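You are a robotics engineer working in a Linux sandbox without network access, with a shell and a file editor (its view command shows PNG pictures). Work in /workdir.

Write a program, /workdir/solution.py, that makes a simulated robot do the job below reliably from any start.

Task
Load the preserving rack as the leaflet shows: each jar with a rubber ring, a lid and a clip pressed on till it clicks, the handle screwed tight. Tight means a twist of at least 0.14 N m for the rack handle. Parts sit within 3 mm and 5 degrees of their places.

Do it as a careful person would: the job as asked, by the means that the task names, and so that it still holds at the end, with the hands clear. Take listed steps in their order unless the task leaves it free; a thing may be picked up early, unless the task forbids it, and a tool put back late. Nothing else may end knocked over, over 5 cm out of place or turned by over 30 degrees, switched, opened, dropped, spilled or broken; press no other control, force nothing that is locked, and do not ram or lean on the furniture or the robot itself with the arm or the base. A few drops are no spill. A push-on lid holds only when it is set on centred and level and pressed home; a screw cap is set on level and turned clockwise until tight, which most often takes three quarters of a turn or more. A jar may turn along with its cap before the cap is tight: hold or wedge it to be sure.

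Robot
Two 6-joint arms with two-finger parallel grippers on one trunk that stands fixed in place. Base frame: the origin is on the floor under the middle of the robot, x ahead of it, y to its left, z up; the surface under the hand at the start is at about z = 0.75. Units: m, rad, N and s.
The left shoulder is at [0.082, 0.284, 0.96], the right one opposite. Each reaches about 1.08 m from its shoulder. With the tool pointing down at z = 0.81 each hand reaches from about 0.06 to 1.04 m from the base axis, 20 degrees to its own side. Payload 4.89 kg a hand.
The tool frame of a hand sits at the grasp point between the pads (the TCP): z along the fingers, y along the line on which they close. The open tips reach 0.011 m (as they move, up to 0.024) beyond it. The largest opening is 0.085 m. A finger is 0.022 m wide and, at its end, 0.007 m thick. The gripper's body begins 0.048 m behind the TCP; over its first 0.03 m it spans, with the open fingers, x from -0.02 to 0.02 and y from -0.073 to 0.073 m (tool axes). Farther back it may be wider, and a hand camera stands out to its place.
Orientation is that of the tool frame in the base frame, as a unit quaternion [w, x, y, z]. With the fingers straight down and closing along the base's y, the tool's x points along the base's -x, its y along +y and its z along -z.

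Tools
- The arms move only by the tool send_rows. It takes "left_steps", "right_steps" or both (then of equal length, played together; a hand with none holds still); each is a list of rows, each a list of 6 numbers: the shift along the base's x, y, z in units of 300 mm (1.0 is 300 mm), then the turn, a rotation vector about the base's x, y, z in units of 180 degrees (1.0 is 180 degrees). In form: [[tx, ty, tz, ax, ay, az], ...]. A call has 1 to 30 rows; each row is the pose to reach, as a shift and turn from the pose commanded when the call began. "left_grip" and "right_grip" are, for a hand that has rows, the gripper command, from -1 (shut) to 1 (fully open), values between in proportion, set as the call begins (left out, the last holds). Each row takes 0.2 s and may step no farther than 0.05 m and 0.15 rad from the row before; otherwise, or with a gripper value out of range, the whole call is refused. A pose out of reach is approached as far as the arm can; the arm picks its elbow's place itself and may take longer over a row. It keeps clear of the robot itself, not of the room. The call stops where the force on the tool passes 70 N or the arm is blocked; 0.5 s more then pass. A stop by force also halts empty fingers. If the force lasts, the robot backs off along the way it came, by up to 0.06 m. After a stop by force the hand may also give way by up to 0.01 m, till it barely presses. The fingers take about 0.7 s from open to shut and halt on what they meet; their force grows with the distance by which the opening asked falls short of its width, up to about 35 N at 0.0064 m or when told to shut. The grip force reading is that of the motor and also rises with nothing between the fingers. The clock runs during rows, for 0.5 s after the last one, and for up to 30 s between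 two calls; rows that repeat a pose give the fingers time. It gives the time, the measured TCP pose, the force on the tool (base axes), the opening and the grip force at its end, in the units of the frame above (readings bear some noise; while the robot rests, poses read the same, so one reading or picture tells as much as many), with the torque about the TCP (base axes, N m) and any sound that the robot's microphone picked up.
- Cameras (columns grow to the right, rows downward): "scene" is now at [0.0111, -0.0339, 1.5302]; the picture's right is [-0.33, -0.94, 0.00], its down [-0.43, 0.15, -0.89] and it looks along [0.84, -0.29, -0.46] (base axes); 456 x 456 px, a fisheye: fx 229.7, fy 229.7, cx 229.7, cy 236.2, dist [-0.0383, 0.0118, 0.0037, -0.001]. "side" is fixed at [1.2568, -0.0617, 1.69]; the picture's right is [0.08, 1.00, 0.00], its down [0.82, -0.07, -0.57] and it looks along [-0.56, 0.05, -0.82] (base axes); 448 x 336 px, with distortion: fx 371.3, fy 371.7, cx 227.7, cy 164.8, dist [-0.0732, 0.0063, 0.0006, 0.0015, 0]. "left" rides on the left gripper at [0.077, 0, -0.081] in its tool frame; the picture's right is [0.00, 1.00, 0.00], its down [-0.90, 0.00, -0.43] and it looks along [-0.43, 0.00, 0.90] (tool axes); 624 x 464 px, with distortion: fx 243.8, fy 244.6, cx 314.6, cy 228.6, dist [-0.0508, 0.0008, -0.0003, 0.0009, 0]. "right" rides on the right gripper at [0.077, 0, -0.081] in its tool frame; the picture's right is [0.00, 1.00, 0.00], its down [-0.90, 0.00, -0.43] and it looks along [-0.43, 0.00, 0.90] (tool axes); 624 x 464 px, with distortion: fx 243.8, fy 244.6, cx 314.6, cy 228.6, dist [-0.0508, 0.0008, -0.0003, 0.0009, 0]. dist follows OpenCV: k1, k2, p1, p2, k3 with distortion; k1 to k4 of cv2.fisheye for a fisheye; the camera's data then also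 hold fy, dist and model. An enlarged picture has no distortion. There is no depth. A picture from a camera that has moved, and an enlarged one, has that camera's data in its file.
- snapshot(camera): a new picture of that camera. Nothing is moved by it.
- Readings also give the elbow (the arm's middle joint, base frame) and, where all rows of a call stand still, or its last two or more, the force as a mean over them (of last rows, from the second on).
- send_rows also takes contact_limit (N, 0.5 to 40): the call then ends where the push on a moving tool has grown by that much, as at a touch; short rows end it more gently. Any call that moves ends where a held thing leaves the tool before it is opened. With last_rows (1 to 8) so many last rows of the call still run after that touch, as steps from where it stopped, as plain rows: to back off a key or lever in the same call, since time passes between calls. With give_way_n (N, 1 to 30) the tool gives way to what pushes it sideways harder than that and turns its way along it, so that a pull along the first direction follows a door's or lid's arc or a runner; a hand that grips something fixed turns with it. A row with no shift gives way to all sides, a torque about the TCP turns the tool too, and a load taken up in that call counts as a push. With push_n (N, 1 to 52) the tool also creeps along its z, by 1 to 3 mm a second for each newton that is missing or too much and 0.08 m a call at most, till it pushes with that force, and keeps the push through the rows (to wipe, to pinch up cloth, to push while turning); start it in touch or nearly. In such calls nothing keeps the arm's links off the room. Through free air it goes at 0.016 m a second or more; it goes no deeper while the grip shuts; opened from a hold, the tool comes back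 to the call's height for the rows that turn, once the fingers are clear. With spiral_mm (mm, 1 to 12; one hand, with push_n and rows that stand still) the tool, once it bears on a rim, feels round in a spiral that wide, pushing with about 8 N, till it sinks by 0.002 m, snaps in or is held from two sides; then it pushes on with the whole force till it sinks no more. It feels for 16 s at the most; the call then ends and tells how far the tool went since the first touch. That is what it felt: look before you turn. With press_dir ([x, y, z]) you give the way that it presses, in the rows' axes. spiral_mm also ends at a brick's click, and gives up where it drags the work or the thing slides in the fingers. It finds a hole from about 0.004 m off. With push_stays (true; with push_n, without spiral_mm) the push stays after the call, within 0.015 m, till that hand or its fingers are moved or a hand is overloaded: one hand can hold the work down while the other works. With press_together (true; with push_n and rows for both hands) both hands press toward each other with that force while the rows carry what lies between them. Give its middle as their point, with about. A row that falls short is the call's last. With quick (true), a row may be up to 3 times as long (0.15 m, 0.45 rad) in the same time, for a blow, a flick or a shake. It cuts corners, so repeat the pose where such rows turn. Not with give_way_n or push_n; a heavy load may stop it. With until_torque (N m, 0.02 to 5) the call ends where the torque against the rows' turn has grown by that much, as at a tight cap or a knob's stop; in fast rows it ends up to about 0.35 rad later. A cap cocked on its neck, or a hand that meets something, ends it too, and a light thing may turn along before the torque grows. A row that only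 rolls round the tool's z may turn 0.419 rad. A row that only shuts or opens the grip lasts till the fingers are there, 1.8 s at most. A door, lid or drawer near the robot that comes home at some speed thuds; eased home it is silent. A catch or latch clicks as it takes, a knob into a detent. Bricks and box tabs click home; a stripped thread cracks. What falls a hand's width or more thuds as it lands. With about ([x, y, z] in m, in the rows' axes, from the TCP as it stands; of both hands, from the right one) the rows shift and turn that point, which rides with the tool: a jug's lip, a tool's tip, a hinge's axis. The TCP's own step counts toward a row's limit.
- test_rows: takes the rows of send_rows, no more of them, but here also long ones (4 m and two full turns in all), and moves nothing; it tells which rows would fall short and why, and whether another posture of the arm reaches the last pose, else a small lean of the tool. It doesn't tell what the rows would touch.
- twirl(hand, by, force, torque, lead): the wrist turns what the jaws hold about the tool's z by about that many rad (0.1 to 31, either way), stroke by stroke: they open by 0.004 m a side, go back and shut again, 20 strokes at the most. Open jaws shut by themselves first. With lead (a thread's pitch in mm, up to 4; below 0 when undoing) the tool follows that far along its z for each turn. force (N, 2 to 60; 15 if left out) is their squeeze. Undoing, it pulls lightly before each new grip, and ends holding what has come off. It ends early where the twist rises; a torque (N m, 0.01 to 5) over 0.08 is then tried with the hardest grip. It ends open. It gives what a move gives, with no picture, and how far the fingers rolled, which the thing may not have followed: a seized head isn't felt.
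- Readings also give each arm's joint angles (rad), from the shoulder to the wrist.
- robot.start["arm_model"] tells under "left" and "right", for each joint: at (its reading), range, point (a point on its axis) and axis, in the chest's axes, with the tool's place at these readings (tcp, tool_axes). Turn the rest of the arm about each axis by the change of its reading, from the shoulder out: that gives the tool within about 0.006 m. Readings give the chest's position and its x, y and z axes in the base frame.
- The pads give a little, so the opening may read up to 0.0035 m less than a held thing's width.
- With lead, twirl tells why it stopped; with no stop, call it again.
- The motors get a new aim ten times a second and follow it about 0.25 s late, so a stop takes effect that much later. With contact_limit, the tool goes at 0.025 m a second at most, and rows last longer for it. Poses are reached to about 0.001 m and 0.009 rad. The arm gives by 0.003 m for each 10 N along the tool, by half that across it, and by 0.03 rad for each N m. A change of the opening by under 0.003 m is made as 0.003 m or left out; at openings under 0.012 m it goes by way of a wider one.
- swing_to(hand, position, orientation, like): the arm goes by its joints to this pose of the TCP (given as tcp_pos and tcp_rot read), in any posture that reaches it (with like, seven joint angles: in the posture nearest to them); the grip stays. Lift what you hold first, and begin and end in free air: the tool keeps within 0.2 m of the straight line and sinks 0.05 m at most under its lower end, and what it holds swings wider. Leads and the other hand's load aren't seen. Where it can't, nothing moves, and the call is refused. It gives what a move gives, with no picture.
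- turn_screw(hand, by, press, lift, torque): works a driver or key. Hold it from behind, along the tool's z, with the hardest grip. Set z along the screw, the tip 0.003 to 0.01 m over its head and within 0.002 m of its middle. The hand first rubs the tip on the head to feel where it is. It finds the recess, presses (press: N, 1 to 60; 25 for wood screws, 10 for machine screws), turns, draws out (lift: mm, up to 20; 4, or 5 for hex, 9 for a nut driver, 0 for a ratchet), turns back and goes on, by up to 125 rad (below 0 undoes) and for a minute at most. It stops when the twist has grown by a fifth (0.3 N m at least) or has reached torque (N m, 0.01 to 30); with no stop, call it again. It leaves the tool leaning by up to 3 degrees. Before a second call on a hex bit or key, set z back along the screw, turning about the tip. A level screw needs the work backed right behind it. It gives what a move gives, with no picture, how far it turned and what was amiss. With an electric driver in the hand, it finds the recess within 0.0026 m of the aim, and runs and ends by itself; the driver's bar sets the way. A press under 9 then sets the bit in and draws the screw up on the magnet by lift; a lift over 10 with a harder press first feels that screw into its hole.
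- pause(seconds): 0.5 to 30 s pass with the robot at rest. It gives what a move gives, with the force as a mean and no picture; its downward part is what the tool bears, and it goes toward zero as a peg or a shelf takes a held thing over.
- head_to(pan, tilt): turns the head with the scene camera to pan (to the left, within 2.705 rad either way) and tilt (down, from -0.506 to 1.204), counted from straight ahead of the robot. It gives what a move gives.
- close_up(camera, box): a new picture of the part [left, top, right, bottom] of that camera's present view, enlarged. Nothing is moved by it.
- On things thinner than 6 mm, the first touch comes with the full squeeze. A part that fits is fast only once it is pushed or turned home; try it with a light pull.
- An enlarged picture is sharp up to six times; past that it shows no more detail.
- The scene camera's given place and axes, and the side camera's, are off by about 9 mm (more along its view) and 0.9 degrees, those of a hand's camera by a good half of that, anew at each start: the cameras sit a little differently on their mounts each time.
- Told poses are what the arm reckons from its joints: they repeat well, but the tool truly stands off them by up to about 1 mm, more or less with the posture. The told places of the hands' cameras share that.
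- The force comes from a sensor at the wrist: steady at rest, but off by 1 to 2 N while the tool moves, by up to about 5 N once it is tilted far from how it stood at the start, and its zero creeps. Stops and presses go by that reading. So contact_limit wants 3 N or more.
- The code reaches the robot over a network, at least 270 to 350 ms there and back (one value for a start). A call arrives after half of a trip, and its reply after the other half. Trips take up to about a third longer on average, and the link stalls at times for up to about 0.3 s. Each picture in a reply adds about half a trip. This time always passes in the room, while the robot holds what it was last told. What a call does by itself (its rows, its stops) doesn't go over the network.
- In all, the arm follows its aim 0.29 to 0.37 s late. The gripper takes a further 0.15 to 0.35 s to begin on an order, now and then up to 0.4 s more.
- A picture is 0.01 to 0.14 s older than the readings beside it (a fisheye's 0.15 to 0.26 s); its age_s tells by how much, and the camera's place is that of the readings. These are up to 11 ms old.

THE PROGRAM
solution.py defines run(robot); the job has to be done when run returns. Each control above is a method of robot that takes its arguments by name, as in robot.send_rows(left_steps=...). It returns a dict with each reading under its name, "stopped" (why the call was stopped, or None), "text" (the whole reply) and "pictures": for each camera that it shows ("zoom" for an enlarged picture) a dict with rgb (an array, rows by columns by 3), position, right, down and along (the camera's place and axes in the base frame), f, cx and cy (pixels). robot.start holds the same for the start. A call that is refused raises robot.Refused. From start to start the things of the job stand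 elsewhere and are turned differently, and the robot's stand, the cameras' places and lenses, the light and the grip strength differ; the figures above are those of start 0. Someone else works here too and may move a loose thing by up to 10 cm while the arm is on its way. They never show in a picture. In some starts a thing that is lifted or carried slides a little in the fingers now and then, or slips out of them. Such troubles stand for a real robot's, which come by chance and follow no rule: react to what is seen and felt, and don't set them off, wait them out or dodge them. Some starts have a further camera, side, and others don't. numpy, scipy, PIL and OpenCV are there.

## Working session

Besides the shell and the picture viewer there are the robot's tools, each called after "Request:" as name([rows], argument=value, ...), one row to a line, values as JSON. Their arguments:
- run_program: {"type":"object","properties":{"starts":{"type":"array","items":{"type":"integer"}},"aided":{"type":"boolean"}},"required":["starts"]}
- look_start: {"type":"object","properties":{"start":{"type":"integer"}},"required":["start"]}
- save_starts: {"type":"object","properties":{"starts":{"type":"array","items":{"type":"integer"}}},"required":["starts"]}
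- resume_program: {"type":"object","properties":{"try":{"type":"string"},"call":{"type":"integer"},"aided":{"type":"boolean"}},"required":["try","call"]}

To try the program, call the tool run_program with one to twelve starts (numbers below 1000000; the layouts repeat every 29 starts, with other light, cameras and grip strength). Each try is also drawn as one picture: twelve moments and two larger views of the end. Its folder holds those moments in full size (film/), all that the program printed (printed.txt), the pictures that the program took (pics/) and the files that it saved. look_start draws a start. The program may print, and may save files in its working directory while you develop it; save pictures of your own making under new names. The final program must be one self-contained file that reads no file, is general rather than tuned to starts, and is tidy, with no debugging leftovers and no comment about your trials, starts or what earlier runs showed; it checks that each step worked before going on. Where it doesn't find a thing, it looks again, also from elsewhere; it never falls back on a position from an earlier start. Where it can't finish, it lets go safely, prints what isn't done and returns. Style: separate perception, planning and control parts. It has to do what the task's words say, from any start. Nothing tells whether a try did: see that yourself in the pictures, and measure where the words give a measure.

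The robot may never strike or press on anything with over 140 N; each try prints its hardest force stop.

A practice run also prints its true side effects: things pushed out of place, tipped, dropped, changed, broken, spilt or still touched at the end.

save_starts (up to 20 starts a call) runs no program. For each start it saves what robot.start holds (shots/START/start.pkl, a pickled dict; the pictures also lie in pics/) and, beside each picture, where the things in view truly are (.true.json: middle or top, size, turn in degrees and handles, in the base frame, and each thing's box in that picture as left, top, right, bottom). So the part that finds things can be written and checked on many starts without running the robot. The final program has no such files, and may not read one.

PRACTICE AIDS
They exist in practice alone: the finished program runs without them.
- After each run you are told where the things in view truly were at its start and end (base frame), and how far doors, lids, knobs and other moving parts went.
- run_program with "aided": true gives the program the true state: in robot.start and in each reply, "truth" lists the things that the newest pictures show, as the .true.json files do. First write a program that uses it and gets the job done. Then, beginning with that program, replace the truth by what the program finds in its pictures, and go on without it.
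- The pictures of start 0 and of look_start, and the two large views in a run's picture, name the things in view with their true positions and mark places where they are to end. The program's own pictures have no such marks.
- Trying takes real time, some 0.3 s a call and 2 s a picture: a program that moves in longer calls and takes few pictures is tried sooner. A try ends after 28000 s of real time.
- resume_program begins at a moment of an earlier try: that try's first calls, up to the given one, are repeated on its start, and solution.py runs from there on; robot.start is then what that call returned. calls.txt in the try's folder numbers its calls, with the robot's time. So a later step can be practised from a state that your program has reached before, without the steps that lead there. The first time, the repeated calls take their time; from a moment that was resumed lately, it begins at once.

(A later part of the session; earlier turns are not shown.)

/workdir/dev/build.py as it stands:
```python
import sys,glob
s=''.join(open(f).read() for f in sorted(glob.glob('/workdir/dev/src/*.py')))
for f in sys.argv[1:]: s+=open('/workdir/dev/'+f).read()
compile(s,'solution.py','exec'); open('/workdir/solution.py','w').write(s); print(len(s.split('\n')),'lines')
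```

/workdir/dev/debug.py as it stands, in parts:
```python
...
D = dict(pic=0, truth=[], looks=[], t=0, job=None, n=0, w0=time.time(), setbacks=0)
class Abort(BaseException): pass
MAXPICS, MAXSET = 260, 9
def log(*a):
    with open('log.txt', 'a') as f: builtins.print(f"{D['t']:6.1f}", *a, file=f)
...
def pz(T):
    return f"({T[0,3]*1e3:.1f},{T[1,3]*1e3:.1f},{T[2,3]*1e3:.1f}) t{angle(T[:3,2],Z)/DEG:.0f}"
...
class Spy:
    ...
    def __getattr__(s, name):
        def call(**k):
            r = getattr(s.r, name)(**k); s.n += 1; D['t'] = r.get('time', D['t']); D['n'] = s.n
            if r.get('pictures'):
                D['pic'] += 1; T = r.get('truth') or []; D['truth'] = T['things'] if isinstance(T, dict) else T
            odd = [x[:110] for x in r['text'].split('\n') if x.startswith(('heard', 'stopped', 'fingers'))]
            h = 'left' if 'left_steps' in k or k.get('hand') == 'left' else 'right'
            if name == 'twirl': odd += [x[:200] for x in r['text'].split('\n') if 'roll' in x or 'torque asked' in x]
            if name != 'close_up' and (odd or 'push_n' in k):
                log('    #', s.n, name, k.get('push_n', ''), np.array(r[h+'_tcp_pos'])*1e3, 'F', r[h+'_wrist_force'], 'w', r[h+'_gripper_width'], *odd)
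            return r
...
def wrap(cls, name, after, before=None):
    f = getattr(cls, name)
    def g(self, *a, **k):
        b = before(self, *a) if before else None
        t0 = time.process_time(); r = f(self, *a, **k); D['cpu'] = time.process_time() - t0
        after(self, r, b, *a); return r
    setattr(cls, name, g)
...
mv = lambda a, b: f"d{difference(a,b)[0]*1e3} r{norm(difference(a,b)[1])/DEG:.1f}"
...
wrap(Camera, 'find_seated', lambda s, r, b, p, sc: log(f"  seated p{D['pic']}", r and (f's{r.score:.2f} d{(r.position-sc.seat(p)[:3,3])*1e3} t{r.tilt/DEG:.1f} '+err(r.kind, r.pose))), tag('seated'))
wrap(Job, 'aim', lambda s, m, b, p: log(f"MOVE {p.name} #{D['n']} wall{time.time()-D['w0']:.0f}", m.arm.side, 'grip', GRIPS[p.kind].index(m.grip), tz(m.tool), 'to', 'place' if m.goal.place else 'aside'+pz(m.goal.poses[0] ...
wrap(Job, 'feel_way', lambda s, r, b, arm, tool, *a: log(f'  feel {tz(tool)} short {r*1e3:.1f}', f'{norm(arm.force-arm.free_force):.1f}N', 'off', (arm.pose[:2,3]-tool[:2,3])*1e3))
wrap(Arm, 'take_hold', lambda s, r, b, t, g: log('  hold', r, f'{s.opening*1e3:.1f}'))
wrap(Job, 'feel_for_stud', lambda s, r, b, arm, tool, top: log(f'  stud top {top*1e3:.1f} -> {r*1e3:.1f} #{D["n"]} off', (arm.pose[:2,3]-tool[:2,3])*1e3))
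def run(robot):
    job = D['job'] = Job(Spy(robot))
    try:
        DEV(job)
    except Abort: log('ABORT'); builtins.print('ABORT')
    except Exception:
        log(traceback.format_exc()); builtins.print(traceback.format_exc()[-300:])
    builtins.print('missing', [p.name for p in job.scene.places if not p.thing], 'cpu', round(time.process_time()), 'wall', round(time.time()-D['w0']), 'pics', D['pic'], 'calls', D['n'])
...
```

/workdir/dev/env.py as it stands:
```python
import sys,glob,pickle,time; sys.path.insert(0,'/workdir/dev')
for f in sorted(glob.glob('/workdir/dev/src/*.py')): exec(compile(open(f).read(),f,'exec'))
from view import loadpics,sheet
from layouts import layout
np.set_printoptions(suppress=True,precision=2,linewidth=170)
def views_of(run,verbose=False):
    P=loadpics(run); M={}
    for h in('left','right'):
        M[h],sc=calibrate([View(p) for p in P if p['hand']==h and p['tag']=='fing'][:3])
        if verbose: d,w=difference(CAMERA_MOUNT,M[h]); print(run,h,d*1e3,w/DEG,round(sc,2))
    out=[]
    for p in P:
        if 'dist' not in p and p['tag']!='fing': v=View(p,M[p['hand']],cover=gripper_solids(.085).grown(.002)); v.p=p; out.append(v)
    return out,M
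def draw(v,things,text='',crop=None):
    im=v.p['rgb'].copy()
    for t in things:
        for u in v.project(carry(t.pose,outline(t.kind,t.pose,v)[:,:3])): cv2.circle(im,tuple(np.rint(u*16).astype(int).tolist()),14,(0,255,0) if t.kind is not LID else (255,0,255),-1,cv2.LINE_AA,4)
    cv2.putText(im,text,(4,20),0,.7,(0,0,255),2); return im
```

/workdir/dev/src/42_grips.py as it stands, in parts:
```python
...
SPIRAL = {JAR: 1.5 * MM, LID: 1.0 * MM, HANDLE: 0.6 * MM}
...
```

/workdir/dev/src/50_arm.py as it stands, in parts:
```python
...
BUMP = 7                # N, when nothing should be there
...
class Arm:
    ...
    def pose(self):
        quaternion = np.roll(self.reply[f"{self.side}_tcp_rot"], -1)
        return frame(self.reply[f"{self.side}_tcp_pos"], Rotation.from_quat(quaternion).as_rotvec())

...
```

```bash
cd /workdir/dev; export OMP_NUM_THREADS=1; python3 - <<'E'
s=open('debug.py').read()
s=s.replace("MAXPICS, MAXSET = 260, 9","MAXPICS, MAXSET = 330, 14")
s=s.replace("wrap(Job, 'aim', lambda s, m, b, p: log(","wrap(Job, 'aim', lambda s, m, b, ts, p: log(")
a=s.index("wrap(Job, 'feel_for_stud'"); b=s.index("def run(robot):")
s=s[:a]+'''wrap(Arm, 'feel_round', lambda s, r, b, *a: log(f'  SPIRAL {r} #{D["n"]} moved', (s.pose[:3,3]-b)*1e3), lambda s, *a: s.pose[:3,3].copy())
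def _wr(s, sc):
    D['tag'] = 'watch'; D['subject'] = None; return sc.rack.pose.copy()
wrap(Camera, 'watch_rack', lambda s, r, b, sc: log(f"  watch p{D['pic']}", mv(b, sc.rack.pose)), _wr)
wrap(Job, 'settle', lambda s, r, b, t, p: log('  settled', p.name), lambda s, t, p: log(f"SETTLE {p.name} #{D['n']}", pz(t.pose)))
wrap(Arm, 'squeeze', lambda s, r, b, *a: log('  squeezed'))
'''+s[b:]
s=s.replace("log('    #', s.n, name, k.get('push_n', ''),","log('    #', s.n, name, k.get('push_n', ''), 'WARY' if k.get('contact_limit') == BUMP else '',")
open('debug.py','w').write(s)
E
python3 build.py debug.py; cat lg.sh; (timeout 560 python3 simplan.py 17 18 19 20 22 23 > s1.txt 2>&1 &  timeout 560 python3 simplan.py 24 25 26 27 28 > s2.txt 2>&1; wait); cat s1.txt s2.txt | cut -c1-330
```

```text
2226 lines
#!/bin/bash
# lg.sh RUN FROMPATTERN NLINES
sed -E 's/stopped in row ([0-9]+) \((left|right) hand\): the force on the tool changed by as much as was asked.*/TOUCH\1/; s/send_rows//; s/ +/ /g' /workdir/runs/$1/log.txt | sed -n "/$2/,\$p" | head -${3:-40} | cut -c1-${4:-150}
The rack is loaded.
17 Jr1t0>0 Jr1t0>0 Jl0t0>0 Jl4t16>16 Rr1t0>0 Rr1t0>0 Rr0t0>0 Rr1t0>0 Lr1t0>0 Lr0t0>0 Lr0t0>0 Lr0t21>0 Cl6t20>20 Cl12t30>A60 Cr1t0>0 Cl22t30>A60 Cr0t0>0 Cl17t0>LAY0 Cl12t30>A60 Cr1t0>0 Hr1t0>0 T884 n304 cpu11
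The rack is loaded.
18 Jr1t0>0 Jr1t0>0 Jr1t0>0 Jr6t24>24 Rr1t0>0 Rr0t0>0 Rr0t0>0 Rr0t0>0 Lr1t0>0 Lr1t0>0 Lr1t0>0 Lr0t20>0 Cr12t30>A60 Cr1t0>0 Cr12t30>A60 Cr0t0>0 Cl22t30>A60 Cr1t0>0 Cr12t42>A60 Cr0t0>0 Hr1t0>0 T821 n289 cpu12
The rack is loaded.
19 Jr4t16>16 Jr4t16>16 Jl3t8>8 Jl6t24>24 Rr1t0>0 Rr1t0>0 Rr1t0>0 Rr0t0>0 Lr5t4>14 Lr3t7>7 Lr3t7>7 Lr3t7>7 Cl12t30>A60 Cr5t14>14 Cr12t30>A60 Cr3t8>8 Cl22t30>A60 Cr0t0>0 Cl16t0>LAY0 Cl12t30>A60 Cr1t0>0 Hr0t0>0 T927 n315 cpu14
The rack is loaded.
20 Jr2t8>8 Jr2t8>8 Jr4t16>16 Jr6t24>24 Rr1t0>0 Rr1t0>0 Rr1t0>0 Rr0t0>0 Lr3t7>7 Lr3t12>7 Lr3t16>7 Lr3t18>7 Cr12t30>A60 Cr3t8>8 Cr12t32>A60 Cr3t8>8 Cr10t45>A45 Cr0t0>0 Cl32t20>LAY20 Cl12t30>A60 Cr1t0>0 Hr1t0>0 T883 n294 cpu13
The rack is loaded.
22 Jr1t0>0 Jr1t0>0 Jr1t0>0 Jr4t16>16 Rr1t0>0 Rr0t0>0 Rr0t0>0 Rr0t0>0 Lr1t0>0 Lr1t0>0 Lr1t0>0 Lr1t0>0 Cl12t30>A60 Cr0t0>0 Cl12t30>A60 Cr0t0>0 Cl16t0>LAY0 Cl12t30>A60 Cr0t0>0 Cl18t20>LAY20 Cl12t30>A60 Cr0t0>0 Hr0t0>0 T895 n314 cpu15
The rack is loaded.
23 Jl3t8>8 Jl5t16>16 Jl3t8>8 Jl10t30>A60 Jl1t0>0 Rl0t0>0 Rr1t0>0 Rr0t0>0 Rr1t0>0 Lr4t0>14 Lr4t14>14 Lr3t15>7 Lr3t12>7 Cl3t8>8 Cl12t14>A60 Cr3t8>8 Cl12t30>A60 Cl0t0>0 Cl12t30>A60 Cl0t0>0 Hr0t0>0 T874 n300 cpu13
The rack is loaded.
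24 Jr4t16>16 Jr2t8>8 Jr2t8>8 Jl6t24>24 Rr1t0>0 Rr1t0>0 Rr1t0>0 Rr0t0>0 Lr5t3>14 Lr3t7>7 Lr3t7>7 Lr3t16>7 Cl12t30>A60 Cr5t14>14 Cr11t45>A45 Cr3t8>8 Cl17t0>LAY0 Cl12t30>A60 Cr1t0>0 Cl38t30>LAY50 Cl12t30>A60 Cr1t0>0 Hr1t0>0 T966 n328 cpu13
The rack is loaded.
25 Jr1t0>0 Jr1t0>0 Jr1t0>0 Jr4t16>16 Rr1t0>0 Rr0t0>0 Rr0t0>0 Rr0t0>0 Lr1t0>0 Lr1t0>0 Lr1t0>0 Lr1t0>0 Cr12t30>A60 Cr0t0>0 Cl12t30>A60 Cr1t0>0 Cr26t25>LAY25 Cr12t30>A60 Cr1t0>0 Cl19t20>LAY20 Cl12t30>A60 Cr1t0>0 Hr0t0>0 T903 n317 cpu14
The rack is loaded.
26 Jl3t8>8 Jr0t0>0 Jl1t0>0 Jl3t8>8 Rl0t0>0 Rr1t0>0 Rr0t0>0 Rr1t0>0 Lr3t7>7 Lr3t7>7 Lr3t7>7 Lr3t7>7 Cl3t8>8 Cl12t30>A60 Cr3t8>8 Cl12t30>A60 Cl0t0>0 Cl21t45>A45 Cl0t0>0 Hr0t0>0 T801 n281 cpu11
The rack is loaded.
27 Jr1t0>0 Jr1t0>0 Jl0t0>0 Jl4t16>16 Rr1t0>0 Rr1t0>0 Rr0t0>0 Rr1t0>0 Lr1t0>0 Lr1t0>0 Lr2t8>7 Lr2t19>7 Cl12t30>A60 Cr0t0>0 Cr12t44>A60 Cr0t0>0 Cl17t0>LAY0 Cl12t30>A60 Cl3t8>8 Cl30t2>LAY20 Cl12t30>A60 Cr0t0>0 Hr1t0>0 T925 n318 cpu15
The rack is loaded.
28 Jl3t8>8 Jr0t0>0 Jl1t0>0 Jl3t8>8 Rl0t0>0 Rr1t0>0 Rr0t0>0 Rr1t0>0 Ll3t7>7 Lr0t0>0 Lr0t0>0 Lr0t19>0 Cl12t30>A60 Cl3t8>8 Cl12t30>A60 Cr3t8>8 Cl12t30>A60 Cl1t0>0 Cl12t30>A60 Cl0t0>0 Hr0t0>0 T926 n304 cpu14
```

Request:
run_program(starts=[30,31,35,39,42,43], aided=true)

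```text
start 30: the program ran to its end; ended at 2014 s after 582 calls; force stops 0; side effects: none; picture: runs/022_start30/film.png
truly, at the start (base frame, m): plum jar middle [0.566, 0.205, 0.776], turned 90.0 degrees; rubber ring middle [0.675, -0.25, 0.77], turned -90.0 degrees; glass lid middle [0.669, -0.388, 0.768], turned 47.0 degrees; plum jar middle [0.755, 0.085, 0.804], turned -90.0 degrees; rubber ring middle [0.755, -0.25, 0.77], turned -90.0 degrees; glass lid middle [0.855, -0.405, 0.768], turned 90.0 degrees; plum jar middle [0.835, 0.085, 0.804], turned -90.0 degrees; rubber ring middle [0.835, -0.25, 0.77], turned -90.0 degrees; glass lid middle [0.835, -0.335, 0.768], turned -90.0 degrees; plum jar middle [0.915, 0.085, 0.804], turned -90.0 degrees; rubber ring middle [0.915, -0.25, 0.77], turned -90.0 degrees; glass lid middle [0.925, -0.394, 0.768], turned -97.0 degrees; spring clip middle [0.617, -0.007, 0.764], turned -143.0 degrees; spring clip middle [0.85, 0.221, 0.769], turned -154.0 degrees; spring clip middle [0.939, 0.145, 0.769], turned 14.0 degrees; spring clip middle [0.932, 0.209, 0.769], turned 78.0 degrees
truly, at the end (base frame, m): plum jar middle [0.77, -0.038, 0.809], turned -36.0 degrees; rubber ring middle [0.868, -0.126, 0.843], turned 124.0 degrees; glass lid middle [0.868, -0.127, 0.851], turned 49.0 degrees; plum jar middle [0.867, -0.127, 0.809], turned -178.0 degrees; rubber ring middle [0.77, -0.038, 0.843], turned -173.0 degrees; glass lid middle [0.861, -0.035, 0.851], turned 0.0 degrees; plum jar middle [0.777, -0.131, 0.809], turned -177.0 degrees; rubber ring middle [0.776, -0.13, 0.843], turned -175.0 degrees; glass lid middle [0.77, -0.037, 0.851], turned -177.0 degrees; plum jar middle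 [0.862, -0.034, 0.809], turned -175.0 degrees; rubber ring middle [0.861, -0.035, 0.843], turned -177.0 degrees; glass lid middle [0.777, -0.131, 0.851], turned 175.0 degrees; spring clip middle [0.777, -0.131, 0.853], turned -176.0 degrees; spring clip middle [0.868, -0.127, 0.853], turned 3.0 degrees; spring clip middle [0.862, -0.034, 0.853], turned -176.0 degrees; spring clip middle [0.77, -0.038, 0.853], turned -177.0 degrees
clip 3: the clip slipped out of the fingers
clip 4: the clip slipped out of the fingers
handle: it does not sit well
handle: it does not sit well
The rack is loaded.
missing [] cpu 221 wall 3539 pics 129 calls 582

start 31: the program ran to its end; ended at 1648 s after 583 calls; force stops 0; side effects: none; picture: runs/022_start31/film.png
truly, at the start (base frame, m): plum jar middle [0.674, -0.215, 0.804], turned -178.0 degrees; rubber ring middle [0.675, -0.3, 0.77], turned -90.0 degrees; glass lid middle [0.536, -0.154, 0.756], turned -9.0 degrees; plum jar middle [0.753, 0.085, 0.804], turned 18.0 degrees; rubber ring middle [0.755, -0.3, 0.77], turned -90.0 degrees; glass lid middle [0.755, -0.385, 0.768], turned -90.0 degrees; plum jar middle [0.835, 0.035, 0.804], turned -90.0 degrees; rubber ring middle [0.835, -0.3, 0.77], turned -90.0 degrees; glass lid middle [0.794, -0.465, 0.768], turned 102.0 degrees; plum jar middle [0.915, 0.035, 0.804], turned -90.0 degrees; rubber ring middle [0.915, -0.3, 0.77], turned -90.0 degrees; glass lid middle [0.95, -0.414, 0.768], turned 173.0 degrees; spring clip middle [0.616, -0.02, 0.765], turned 74.0 degrees; spring clip middle [0.883, 0.215, 0.767], turned 160.0 degrees; spring clip middle [0.797, 0.209, 0.767], turned 106.0 degrees; spring clip middle [0.921, 0.117, 0.769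], turned -33.0 degrees
truly, at the end (base frame, m): plum jar middle [0.876, -0.083, 0.809], turned -179.0 degrees; rubber ring middle [0.877, -0.176, 0.843], turned -113.0 degrees; glass lid middle [0.875, -0.083, 0.851], turned -8.0 degrees; plum jar middle [0.876, -0.176, 0.809], turned 17.0 degrees; rubber ring middle [0.875, -0.083, 0.843], turned -99.0 degrees; glass lid middle [0.876, -0.176, 0.851], turned -91.0 degrees; plum jar middle [0.785, -0.084, 0.809], turned -90.0 degrees; rubber ring middle [0.783, -0.175, 0.843], turned -95.0 degrees; glass lid middle [0.783, -0.175, 0.851], turned 102.0 degrees; plum jar middle [0.783, -0.175, 0.809], turned -88.0 degrees; rubber ring middle [0.785, -0.083, 0.843], turned -125.0 degrees; glass lid middle [0.785, -0.084, 0.851], turned 174.0 degrees; spring clip middle [0.876, -0.083, 0.853], turned -91.0 degrees; spring clip middle [0.783, -0.175, 0.853], turned -90.0 degrees; spring clip middle [0.785, -0.084, 0.853], turned 91.0 degrees; spring clip middle [0.876, -0.176, 0.853], turned -90.0 degrees
jar 4: the jar is no longer where it was
ring 1: the ring slipped out of the fingers
ring 1: the ring slipped out of the fingers
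ring 3: the ring slipped out of the fingers
ring 4: the ring slipped out of the fingers
The rack is loaded.
missing [] cpu 200 wall 2630 pics 145 calls 583

start 35: the program ran to its end; ended at 1237 s after 421 calls; force stops 0; side effects: none; picture: runs/022_start35/film.png
truly, at the start (base frame, m): plum jar middle [0.587, -0.103, 0.792], turned -24.0 degrees; rubber ring middle [0.675, -0.35, 0.77], turned -90.0 degrees; glass lid middle [0.73, -0.508, 0.768], turned 167.0 degrees; plum jar middle [0.755, -0.015, 0.804], turned -90.0 degrees; rubber ring middle [0.755, -0.35, 0.77], turned -90.0 degrees; glass lid middle [0.755, -0.435, 0.768], turned -90.0 degrees; plum jar middle [0.86, -0.003, 0.804], turned -25.0 degrees; rubber ring middle [0.835, -0.35, 0.77], turned -90.0 degrees; glass lid middle [0.835, -0.435, 0.768], turned -90.0 degrees; plum jar middle [0.943, 0.007, 0.804], turned 175.0 degrees; rubber ring middle [0.915, -0.35, 0.77], turned -90.0 degrees; glass lid middle [0.886, -0.512, 0.768], turned 34.0 degrees; spring clip middle [0.619, 0.099, 0.766], turned 133.0 degrees; spring clip middle [0.904, 0.158, 0.768], turned -96.0 degrees; spring clip middle [0.804, 0.081, 0.769], turned -129.0 degrees; spring clip middle [0.845, 0.14, 0.769], turned 166.0 degrees
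truly, at the end (base frame, m): plum jar middle [0.875, -0.133, 0.809], turned -26.0 degrees; rubber ring middle [0.784, -0.225, 0.843], turned -89.0 degrees; glass lid middle [0.876, -0.224, 0.851], turned 166.0 degrees; plum jar middle [0.876, -0.224, 0.809], turned -92.0 degrees; rubber ring middle [0.874, -0.133, 0.843], turned -86.0 degrees; glass lid middle [0.784, -0.224, 0.851], turned -87.0 degrees; plum jar middle [0.785, -0.133, 0.809], turned -27.0 degrees; rubber ring middle [0.877, -0.224, 0.843], turned -91.0 degrees; glass lid middle [0.786, -0.133, 0.851], turned -93.0 degrees; plum jar middle [0.784, -0.225, 0.809], turned 175.0 degrees; rubber ring middle [0.785, -0.133, 0.843], turned -92.0 degrees; glass lid middle [0.875, -0.133, 0.851], turned 36.0 degrees; spring clip middle [0.875, -0.133, 0.853], turned 91.0 degrees; spring clip middle [0.876, -0.224, 0.853], turned -89.0 degrees; spring clip middle [0.785, -0.133, 0.853], turned -89.0 degrees; spring clip middle [0.784, -0.225, 0.853], turned 90.0 degrees
The rack is loaded.
missing [] cpu 98 wall 2198 pics 99 calls 421

start 39: the program ran to its end; ended at 1744 s after 545 calls; force stops 0; side effects: none; picture: runs/022_start39/film.png
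truly, at the start (base frame, m): plum jar middle [0.583, -0.095, 0.792], turned 28.0 degrees; rubber ring middle [0.675, -0.25, 0.77], turned -90.0 degrees; glass lid middle [0.552, -0.19, 0.756], turned -121.0 degrees; plum jar middle [0.755, 0.085, 0.804], turned -90.0 degrees; rubber ring middle [0.755, -0.25, 0.77], turned -90.0 degrees; glass lid middle [0.799, -0.345, 0.768], turned -11.0 degrees; plum jar middle [0.835, 0.085, 0.804], turned -90.0 degrees; rubber ring middle [0.835, -0.25, 0.77], turned -90.0 degrees; glass lid middle [0.751, -0.43, 0.765], turned -170.0 degrees; plum jar middle [0.915, 0.085, 0.804], turned -90.0 degrees; rubber ring middle [0.915, -0.25, 0.77], turned -90.0 degrees; glass lid middle [0.938, -0.33, 0.768], turned 20.0 degrees; spring clip middle [0.645, 0.168, 0.769], turned -103.0 degrees; spring clip middle [0.893, 0.161, 0.769], turned 171.0 degrees; spring clip middle [0.758, 0.26, 0.769], turned -8.0 degrees; spring clip middle [0.965, 0.238, 0.767], turned 22.0 degrees
truly, at the end (base frame, m): plum jar middle [0.882, -0.042, 0.809], turned 131.0 degrees; rubber ring middle [0.882, -0.041, 0.843], turned 84.0 degrees; glass lid middle [0.778, -0.12, 0.851], turned 140.0 degrees; plum jar middle [0.778, -0.12, 0.809], turned 82.0 degrees; rubber ring middle [0.778, -0.12, 0.843], turned 28.0 degrees; glass lid middle [0.869, -0.133, 0.851], turned 162.0 degrees; plum jar middle [0.791, -0.029, 0.809], turned 82.0 degrees; rubber ring middle [0.791, -0.029, 0.843], turned 81.0 degrees; glass lid middle [0.881, -0.041, 0.851], turned 29.0 degrees; plum jar middle [0.869, -0.133, 0.809], turned 83.0 degrees; rubber ring middle [0.869, -0.133, 0.843], turned 82.0 degrees; glass lid middle [0.791, -0.029, 0.851], turned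 -167.0 degrees; spring clip middle [0.778, -0.12, 0.853], turned 82.0 degrees; spring clip middle [0.869, -0.133, 0.853], turned 83.0 degrees; spring clip middle [0.791, -0.029, 0.853], turned 83.0 degrees; spring clip middle [0.882, -0.042, 0.853], turned 83.0 degrees
jar 1: the jar slipped out of the fingers
jar 4: the jar slipped out of the fingers
handle: it does not sit well
The rack is loaded.
missing [] cpu 150 wall 2879 pics 123 calls 545

start 42: the program ran to its end; ended at 907 s after 342 calls; force stops 0; side effects: none; picture: runs/022_start42/film.png
truly, at the start (base frame, m): plum jar middle [0.581, -0.038, 0.792], turned -51.0 degrees; rubber ring middle [0.675, -0.25, 0.77], turned -90.0 degrees; glass lid middle [0.649, -0.323, 0.768], turned -163.0 degrees; plum jar middle [0.755, 0.085, 0.804], turned -90.0 degrees; rubber ring middle [0.755, -0.25, 0.77], turned -90.0 degrees; glass lid middle [0.793, -0.337, 0.768], turned 45.0 degrees; plum jar middle [0.835, 0.085, 0.804], turned -90.0 degrees; rubber ring middle [0.835, -0.25, 0.77], turned -90.0 degrees; glass lid middle [0.802, -0.426, 0.767], turned 162.0 degrees; plum jar middle [0.915, 0.085, 0.804], turned -90.0 degrees; rubber ring middle [0.915, -0.25, 0.77], turned -90.0 degrees; glass lid middle [0.918, -0.359, 0.768], turned 98.0 degrees; spring clip middle [0.591, -0.137, 0.757], turned -112.0 degrees; spring clip middle [0.926, 0.243, 0.769], turned 2.0 degrees; spring clip middle [0.786, 0.188, 0.769], turned 51.0 degrees; spring clip middle [0.845, 0.241, 0.769], turned -80.0 degrees
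truly, at the end (base frame, m): plum jar middle [0.876, -0.033, 0.809], turned -52.0 degrees; rubber ring middle [0.592, -0.113, 0.762], turned 101.0 degrees; glass lid middle [0.649, -0.323, 0.768], turned -163.0 degrees; plum jar middle [0.875, -0.125, 0.809], turned -91.0 degrees; rubber ring middle [0.876, -0.033, 0.843], turned -150.0 degrees; glass lid middle [0.793, -0.337, 0.768], turned 45.0 degrees; plum jar middle [0.784, -0.033, 0.809], turned -91.0 degrees; rubber ring middle [0.953, -0.105, 0.763], turned 179.0 degrees; glass lid middle [0.802, -0.426, 0.766], turned 162.0 degrees; plum jar middle [0.785, -0.126, 0.809], turned -90.0 degrees; rubber ring middle [0.874, -0.125, 0.843], turned -13.0 degrees; glass lid middle [0.918, -0.359, 0.768], turned 98.0 degrees; spring clip middle [0.594, -0.138, 0.757], turned -113.0 degrees; spring clip middle [0.926, 0.243, 0.769], turned 2.0 degrees; spring clip middle [0.786, 0.188, 0.769], turned 51.0 degrees; spring clip middle [0.845, 0.241, 0.769], turned -80.0 degrees
ring 1: the ring slipped out of the fingers
ring 2: the fingers did not get hold of the ring
ring 2: the ring slipped out of the fingers
ring 2: the ring slipped out of the fingers
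ring 3: the fingers did not get hold of the ring
ring 3: the fingers did not get hold of the ring
ring 3: the fingers did not get hold of the ring
ring 3: the fingers did not get hold of the ring
ring 3: the fingers did not get hold of the ring
ring 3: the fingers did not get hold of the ring
ring 3: the fingers did not get hold of the ring
ring 3: the fingers did not get hold of the ring
ring 3: the fingers did not get hold of the ring
ring 4: the fingers did not get hold of the ring
ring 4: the fingers did not get hold of the ring
ABORT
missing ['ring 3', 'ring 4', 'lid 1', 'lid 2', 'lid 3', 'lid 4', 'clip 1', 'clip 2', 'clip 3', 'clip 4', 'handle'] cpu 131 wall 1522 pics 99 calls 342

start 43: the program ran to its end; ended at 2025 s after 751 calls; force stops 0; side effects: none; picture: runs/022_start43/film.png
truly, at the start (base frame, m): plum jar middle [0.596, 0.095, 0.792], turned 79.0 degrees; rubber ring middle [0.675, -0.25, 0.77], turned -90.0 degrees; glass lid middle [0.654, -0.341, 0.768], turned 24.0 degrees; plum jar middle [0.761, 0.065, 0.804], turned 17.0 degrees; rubber ring middle [0.755, -0.25, 0.77], turned -90.0 degrees; glass lid middle [0.76, -0.43, 0.765], turned 100.0 degrees; plum jar middle [0.835, 0.085, 0.804], turned -90.0 degrees; rubber ring middle [0.835, -0.25, 0.77], turned -90.0 degrees; glass lid middle [0.839, -0.428, 0.766], turned -70.0 degrees; plum jar middle [0.915, 0.085, 0.804], turned -90.0 degrees; rubber ring middle [0.915, -0.25, 0.77], turned -90.0 degrees; glass lid middle [0.915, -0.335, 0.768], turned -90.0 degrees; spring clip middle [0.613, 0.165, 0.763], turned -48.0 degrees; spring clip middle [0.868, 0.218, 0.769], turned 6.0 degrees; spring clip middle [0.778, 0.208, 0.769], turned 83.0 degrees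; spring clip middle [0.953, 0.158, 0.769], turned 179.0 degrees
truly, at the end (base frame, m): plum jar middle [0.872, -0.035, 0.809], turned 2.0 degrees; rubber ring middle [0.871, -0.035, 0.843], turned -117.0 degrees; glass lid middle [0.872, -0.034, 0.851], turned 21.0 degrees; plum jar middle [0.873, -0.127, 0.809], turned 19.0 degrees; rubber ring middle [0.781, -0.127, 0.843], turned -87.0 degrees; glass lid middle [0.779, -0.035, 0.851], turned 138.0 degrees; plum jar middle [0.781, -0.127, 0.809], turned 174.0 degrees; rubber ring middle [0.873, -0.127, 0.843], turned -87.0 degrees; glass lid middle [0.781, -0.128, 0.851], turned -39.0 degrees; plum jar middle [0.78, -0.036, 0.809], turned -122.0 degrees; rubber ring middle [0.78, -0.036, 0.843], turned -89.0 degrees; glass lid middle [0.873, -0.127, 0.851], turned -135.0 degrees; spring clip middle [0.78, -0.036, 0.853], turned -90.0 degrees; spring clip middle [0.873, -0.127, 0.853], turned -90.0 degrees; spring clip middle [0.781, -0.127, 0.853], turned -90.0 degrees; spring clip middle [0.872, -0.035, 0.853], turned 90.0 degrees
jar 1: the jar does not go down
jar 3: the jar is no longer where it was
clip 2: the clip is no longer where it was
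The rack is loaded.
missing [] cpu 216 wall 3454 pics 143 calls 751
```

```bash
cd /workdir/dev; rm -rf ../runs/022_*/pics; ls ../runs | tail -8; ./lg.sh 022_start42 "ring 1" 120 170
```

```text
020_start35
021_start37
022_start30
022_start31
022_start35
022_start39
022_start42
022_start43
 347.8 MOVE ring 1 #109 wall604 right grip 0 (674.0,-227.6,793.5) t0 y180 to place c-0.3
 355.9 # 111 [ 674.3 -227.5 793.2] F [0.4, -0.1, 0.6] w 0.0147 TOUCH18
 355.9 feel (674.0,-227.6,793.5) t0 y180 short -0.3 1.2N off [0.3 0.1]
 359.2 hold True 6.7
 375.2 # 115 WARY [617.5 -2.1 857.3] F [0.0, -0.2, -0.8] w 0.0 stopped in row 16 (right hand): the held thing left the tool; the commanded pose is now the measured one
 375.2 !! ring 1: the ring slipped out of the fingers
 383.7 watch p46 d[0. 0. 0.] r0.0
 387.3 survey p48 cpu1 ((-1, 1), True) 
 ring (591.0,-108.9,765.4) t28 s0.65
 392.6 again p49 True ring (754.1,-250.8,769.6) t1 s0.86 d[ 1.4 -0.8 -0.9] r0.7 err[-0.9 -0.8 -0.4] tt0
 392.6 MOVE ring 1 #124 wall677 right grip 1 (754.3,-274.0,792.7) t1 y180 to place c1.1
 401.0 # 126 [ 754.4 -273.9 793.3] F [0.6, -0.1, 0.4] w 0.0145 TOUCH18
 401.0 feel (754.3,-274.0,792.7) t1 y180 short 0.6 1.2N off [0.1 0.1]
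 404.7 hold True 6.7
 421.4 held p50 True s0.86 d[ 0.3 -0.9 0.3] r0.8 err[ 0.1 -1.1 -0.8] tt1
 421.4 mark p51 True d[-0. -0.1 0. ] r0.0 err[-1. -1. 0.] tt0
 426.8 # 135 [856.9 -44.7 875.6] F [0.4, -0.3, 0.7] w 0.0067 TOUCH8
 426.8 feel (856.0,-44.9,876.0) t1 y121 short -0.4 1.3N off [0.9 0.2]
 433.0 seated p52 s0.79 d[-0.8 0.3 0. ] t0.0 err[-0.8 -0.7 0.5] tt0
 444.7 again p53 True ring (591.0,-111.4,762.1) t32 s0.78 d[ 0. -2.4 -3.3] r45.3 err[-2. -2.4 0.1] tt23
 458.0 again p54 True ring (591.5,-109.8,763.4) t25 s0.71 d[0.5 1.6 1.4] r42.1 err[-1.5 -0.8 1.4] tt23
 470.4 again p55 True ring (591.9,-110.2,761.9) t24 s0.78 d[ 0.4 -0.4 -1.6] r3.3 err[-1.1 -1.2 -0.1] tt23
 470.4 MOVE ring 2 #151 wall792 right grip 0 (567.9,-95.3,778.2) t24 y-109 to place c10.3
 479.1 # 153 [567.5 -94.7 778.5] F [0.7, -0.2, 1.0] w 0.0152 TOUCH18
 479.1 feel (567.9,-95.3,778.2) t24 y-109 short 0.6 1.6N off [-0.4 0.6]
 482.2 hold False 0.0
 486.3 !! ring 2: the fingers did not get hold of the ring
 493.5 watch p56 d[0. 0. 0.] r0.0
 498.2 again p57 True ring (834.1,-250.8,769.9) t1 s0.87 d[-0.2 2.7 6.4] r1.0 err[-0.9 -0.8 -0.1] tt0
 498.2 MOVE ring 2 #162 wall825 right grip 0 (834.5,-227.8,793.1) t1 y180 to place c-0.3
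 505.9 # 164 [ 834.5 -228. 793.4] F [0.8, 0.1, 1.0] w 0.0145 TOUCH18
 505.9 feel (834.5,-227.8,793.1) t1 y180 short 0.3 1.4N off [ 0. -0.2]
 509.0 hold True 6.7
 517.5 held p58 True s0.87 d[-0. -1.2 0.9] r3.4 err[-0.8 -1.2 0.2] tt3
 517.5 mark p59 True d[-0.2 -0.1 0. ] r0.0 err[-0.4 -0.9 0. ] tt0
 520.3 # 172 [ 876.6 -102.3 892.1] F [0.2, -0.2, -0.2] w 0.0 heard: thud stopped in row 3 (right hand): the held thing left the tool; the commanded pose is now the measur
 520.3 !! ring 2: the ring slipped out of the fingers
 527.5 watch p60 d[0. 0. 0.] r0.0
 532.1 seated p61 s0.74 d[-0.7 0.5 0. ] t0.0 err[-0.6 -0.6 0.5] tt0
 536.1 seated p63 None
 536.1 seated p64 None
 536.1 seated p65 None
 536.1 survey p66 cpu2 ((-1, 1), True) 
 ring (954.5,-89.7,763.5) t0 s0.82
 544.2 again p67 True ring (914.2,-250.5,769.6) t1 s0.87 d[-1.2 3. 6.1] r0.7 err[-0.8 -0.5 -0.4] tt0
 544.2 MOVE ring 2 #186 wall903 right grip 1 (914.4,-273.7,792.6) t1 y180 to place c1.1
 552.5 # 188 [ 914.7 -274. 793.5] F [0.3, -0.2, 0.5] w 0.0145 TOUCH18
 552.5 feel (914.4,-273.7,792.6) t1 y180 short 0.9 1.0N off [ 0.3 -0.3]
 555.7 hold True 6.7
 564.0 # 193 [ 886. -146.1 892.4] F [0.2, -0.1, -0.2] w 0.0 stopped in row 6 (right hand): the held thing left the tool; the commanded pose is now the measured one
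 564.0 !! ring 2: the ring slipped out of the fingers
 571.0 watch p68 d[0. 0. 0.] r0.0
 575.5 seated p69 s0.74 d[-0.7 0.5 0. ] t0.0 err[-0.7 -0.6 0.5] tt0
 579.6 seated p71 None
 579.6 seated p72 None
 579.6 seated p73 None
 579.6 survey p74 cpu2 ((-1, 1), True) 
 ring (959.2,-113.0,765.8) t4 s0.73
 587.1 again p75 True ring (959.6,-112.8,766.5) t4 s0.79 d[0.4 0.2 0.7] r0.5 err[-0.4 -0.8 -1.5] tt4
 587.1 MOVE ring 2 #207 wall979 right grip 1 (956.3,-137.5,788.4) t9 y180 to place c7.2
 595.9 feel (956.3,-137.5,788.4) t9 y180 short 0.0 4.2N off [-0.1 0.1]
 599.2 hold True 6.7
 606.9 held p76 True s0.79 d[-0.7 -1.3 0.1] r2.7 err[-0.9 -1. -0.4] tt2
 606.9 mark p77 True d[0.1 0.1 0. ] r0.0 err[-0.2 -0.8 0. ] tt0
 612.0 # 218 [ 873.8 -148.5 876.8] F [0.1, 0.2, 1.2] w 0.0067 TOUCH7
 612.0 feel (873.1,-148.2,874.9) t7 y-179 short 1.9 1.2N off [ 0.7 -0.3]
 618.4 seated p78 s0.76 d[-1.4 0.2 0. ] t0.0 err[-1.6 -0.6 0.5] tt0
 621.9 again p79 True ring (955.2,-89.7,763.5) t0 s0.83 d[ 0.7 -0. 0. ] r0.0 err[-0.8 -0.7 0.5] tt0
 621.9 MOVE ring 3 #224 wall1056 right grip 1 (947.1,-112.9,786.4) t5 y165 to place c9.8
 630.8 # 226 [ 946.6 -113.2 787.6] F [0.6, -0.4, 1.2] w 0.0145 TOUCH18
 630.8 feel (947.1,-112.9,786.4) t5 y165 short 1.3 1.4N off [-0.5 -0.3]
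 634.2 hold False 0.0
 638.8 !! ring 3: the fingers did not get hold of the ring
 644.2 watch p80 d[0. 0. 0.] r0.0
 648.7 again p81 True ring (953.1,-90.9,763.5) t0 s0.79 d[-2.1 -1.1 0. ] r0.0 err[-0.9 -0.9 0.5] tt0
 648.7 MOVE ring 3 #235 wall1092 right grip 1 (945.1,-114.0,786.4) t5 y165 to place c9.6
 657.5 # 237 [ 944.3 -114.3 787.6] F [0.9, 0.1, 1.4] w 0.0145 TOUCH18
 657.5 feel (945.1,-114.0,786.4) t5 y165 short 1.3 1.3N off [-0.8 -0.3]
 660.8 hold False 0.0
 665.0 !! ring 3: the fingers did not get hold of the ring
 670.4 watch p82 d[0. 0. 0.] r0.0
 674.9 again p83 True ring (954.4,-93.9,763.5) t0 s0.81 d[ 1.3 -3. 0. ] r0.0 err[-1.6 -0.9 0.5] tt0
 674.9 MOVE ring 3 #246 wall1136 right grip 1 (946.3,-117.0,786.4) t5 y165 to place c10.4
 683.2 # 248 [ 945.5 -116.7 787.4] F [0.5, -0.4, 0.7] w 0.0145 TOUCH18
 683.2 feel (946.3,-117.0,786.4) t5 y165 short 1.1 0.8N off [-0.8 0.3]
 686.3 hold False 0.0
 690.4 !! ring 3: the fingers did not get hold of the ring
 695.8 watch p84 d[0. 0. 0.] r0.0
 700.4 again p85 True ring (953.4,-95.4,763.5) t0 s0.80 d[-1. -1.5 0. ] r0.0 err[-0.6 -0.4 0.5] tt0
 700.4 MOVE ring 3 #257 wall1181 right grip 1 (951.3,-119.3,786.4) t5 y180 to place c9.4
 713.6 # 261 [ 951.3 -118.7 787.3] F [0.0, -0.3, 0.7] w 0.0152 TOUCH18
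 713.6 feel (951.3,-119.3,786.4) t5 y180 short 0.9 0.8N off [-0. 0.6]
 717.0 hold False 0.0
 721.2 !! ring 3: the fingers did not get hold of the ring
 726.6 watch p86 d[0. 0. 0.] r0.0
 731.0 again p87 True ring (953.2,-95.4,763.5) t0 s0.82 d[-0.2 0. 0. ] r0.0 err[-0.8 -0.4 0.5] tt0
 731.0 MOVE ring 3 #270 wall1228 right grip 1 (951.1,-119.3,786.4) t5 y180 to place c9.3
 739.3 # 272 [ 950.9 -119.5 787.3] F [0.0, -0.1, 1.2] w 0.0152 TOUCH18
 739.3 feel (951.1,-119.3,786.4) t5 y180 short 1.0 1.5N off [-0.2 -0.2]
 742.6 hold False 0.0
 746.8 !! ring 3: the fingers did not get hold of the ring
 752.1 watch p88 d[0. 0. 0.] r0.0
 756.6 again p89 True ring (953.4,-97.1,763.5) t0 s0.83 d[ 0.2 -1.7 0. ] r0.0 err[-0.6 -1.1 0.5] tt0
 756.6 MOVE ring 3 #281 wall1276 right grip 1 (951.3,-121.0,786.4) t5 y180 to place c9.9
 765.6 # 283 [ 951.7 -121.3 787.4] F [1.0, 0.3, 0.7] w 0.0145 TOUCH18
 765.6 feel (951.3,-121.0,786.4) t5 y180 short 1.0 1.5N off [ 0.4 -0.3]
 768.8 hold False 0.0
 772.9 !! ring 3: the fingers did not get hold of the ring
 778.3 watch p90 d[0. 0. 0.] r0.0
 782.8 again p91 True ring (952.9,-98.1,763.5) t0 s0.84 d[-0.5 -1. 0. ] r0.0 err[-1.1 -1.1 0.5] tt0
 782.8 MOVE ring 3 #292 wall1320 right grip 1 (950.8,-122.0,786.4) t5 y180 to place c10.3
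 791.8 # 294 [ 950.9 -121.8 787.5] F [0.3, -0.1, 0.7] w 0.0147 TOUCH18
 791.8 feel (950.8,-122.0,786.4) t5 y180 short 1.1 0.9N off [0.1 0.2]
 795.1 hold False 0.0
 799.2 !! ring 3: the fingers did not get hold of the ring
 804.6 watch p92 d[0. 0. 0.] r0.0
 809.2 again p93 True ring (953.2,-99.1,763.5) t0 s0.84 d[ 0.3 -1. 0. ] r0.0 err[-0.8 -0.1 0.5] tt0
 809.2 MOVE ring 3 #303 wall1365 right grip 1 (951.1,-123.0,786.4) t5 y180 to place c8.7
 817.7 # 305 [ 950.8 -122.9 787.4] F [0.5, 0.0, 0.8] w 0.0147 TOUCH18
 817.7 feel (951.1,-123.0,786.4) t5 y180 short 1.1 0.8N off [-0.3 0.1]
```

```bash
cd /workdir/dev; cat pics.py; cat rp.py; python3 pics.py 022_start42 49 53 55 79 80 87
```

```text
import sys; sys.path.insert(0,'/workdir/dev'); exec(open('/workdir/dev/rp.py').read())
P={p['i']:p for p in load(sys.argv[1])}; ims=[]
for i in map(int,sys.argv[2:]):
    p=P[i]; im=cv2.imdecode(p['jpg'],1); im=cv2.resize(im,(624,464)); cv2.putText(im,f"{i} {p['tag']}",(4,20),0,.7,(0,0,255),2); ims.append(im)
if len(ims)%2: ims.append(ims[0]*0)
cv2.imwrite('/workdir/dev/a.png',cv2.cvtColor(np.vstack([np.hstack(ims[k:k+2]) for k in range(0,len(ims),2)]),cv2.COLOR_RGB2BGR))
"replay of stored pictures"
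exec(open('/workdir/dev/env.py').read())
from sv import judge
KINDS={k.name:k for k in(JAR,RING,LID,CLIP,HANDLE,RACK)}
def load(run):
    P=[]
    with open(f'/workdir/runs/{run}/pics.pkl','rb') as f:
        while True:
            try: P.append(pickle.load(f))
            except EOFError: return P
def mkview(p):
    p=dict(p,rgb=cv2.imdecode(p['jpg'],1)); v=View(p,p['mount'],gripper_solids(p['opening']+MM)); v.p=p; return v
class FakeArm: pass
class FakeCam(Camera):
    def __init__(s,ps):
        s.ps=ps; s.arm=FakeArm(); s.arm.pose=ps[0]['tcp']; s.arm.opening=ps[0]['opening']; s.mount=ps[0]['mount']; s.white=ps[0]['white']; s.views=[mkview(p) for p in ps]; s.n=0
    def view(s,l): return s.views[0]
    def look(s,point,radius):
        s.n+=1; V=s.views[1:] or s.views
        return min(V,key=lambda v:np.abs((v.project(point)-v.size/2)/v.size).max())
def scene_of(p):
    sc=Scene(); mk=lambda t:Thing(KINDS[t[0]],t[1].copy(),t[2]); sc.rack=mk(p['rack']); sc.things=[mk(t) for t in p['things']]
    sc.bench=Bench(sc.rack.pose); a,b,c=p['stands']; sc.bench.stands=Solids(a,b,np.full(len(a),np.nan))
    for pl,i in zip(sc.places,p['placed']): pl.thing=None if i is None else sc.things[i]
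    return sc
def stations(P):
    G=[]
    for p in P:
        if p['tag']=='survey':
            if tuple(p['limits'])==Camera.OVERVIEW_BOX: G.append([])
            G[-1].append(p)
    return G
def resurvey(run,thorough=False):
    sc=Scene(); cams=[]
    for g in stations(load(run))[:3]:
        c=FakeCam(g); z=g[0]['subject']; z=z[1] if len(z)==3 else z; c.survey(sc,[JAR,HANDLE,RING,LID,CLIP],z,thorough); cams.append(c)
    print('looks',[c.n for c in cams])
    judge(int(run.split('start')[1]),[(t.kind.name,t.position*1e3,t.tilt/DEG,t.score) for t in sc.things]); return sc,cams
def hintsheet(c,kind):
    v=c.views[0]; im=(v.p['rgb']*.5+hint(kind,v,c.white)[...,None]*127).astype(np.uint8); return im
```

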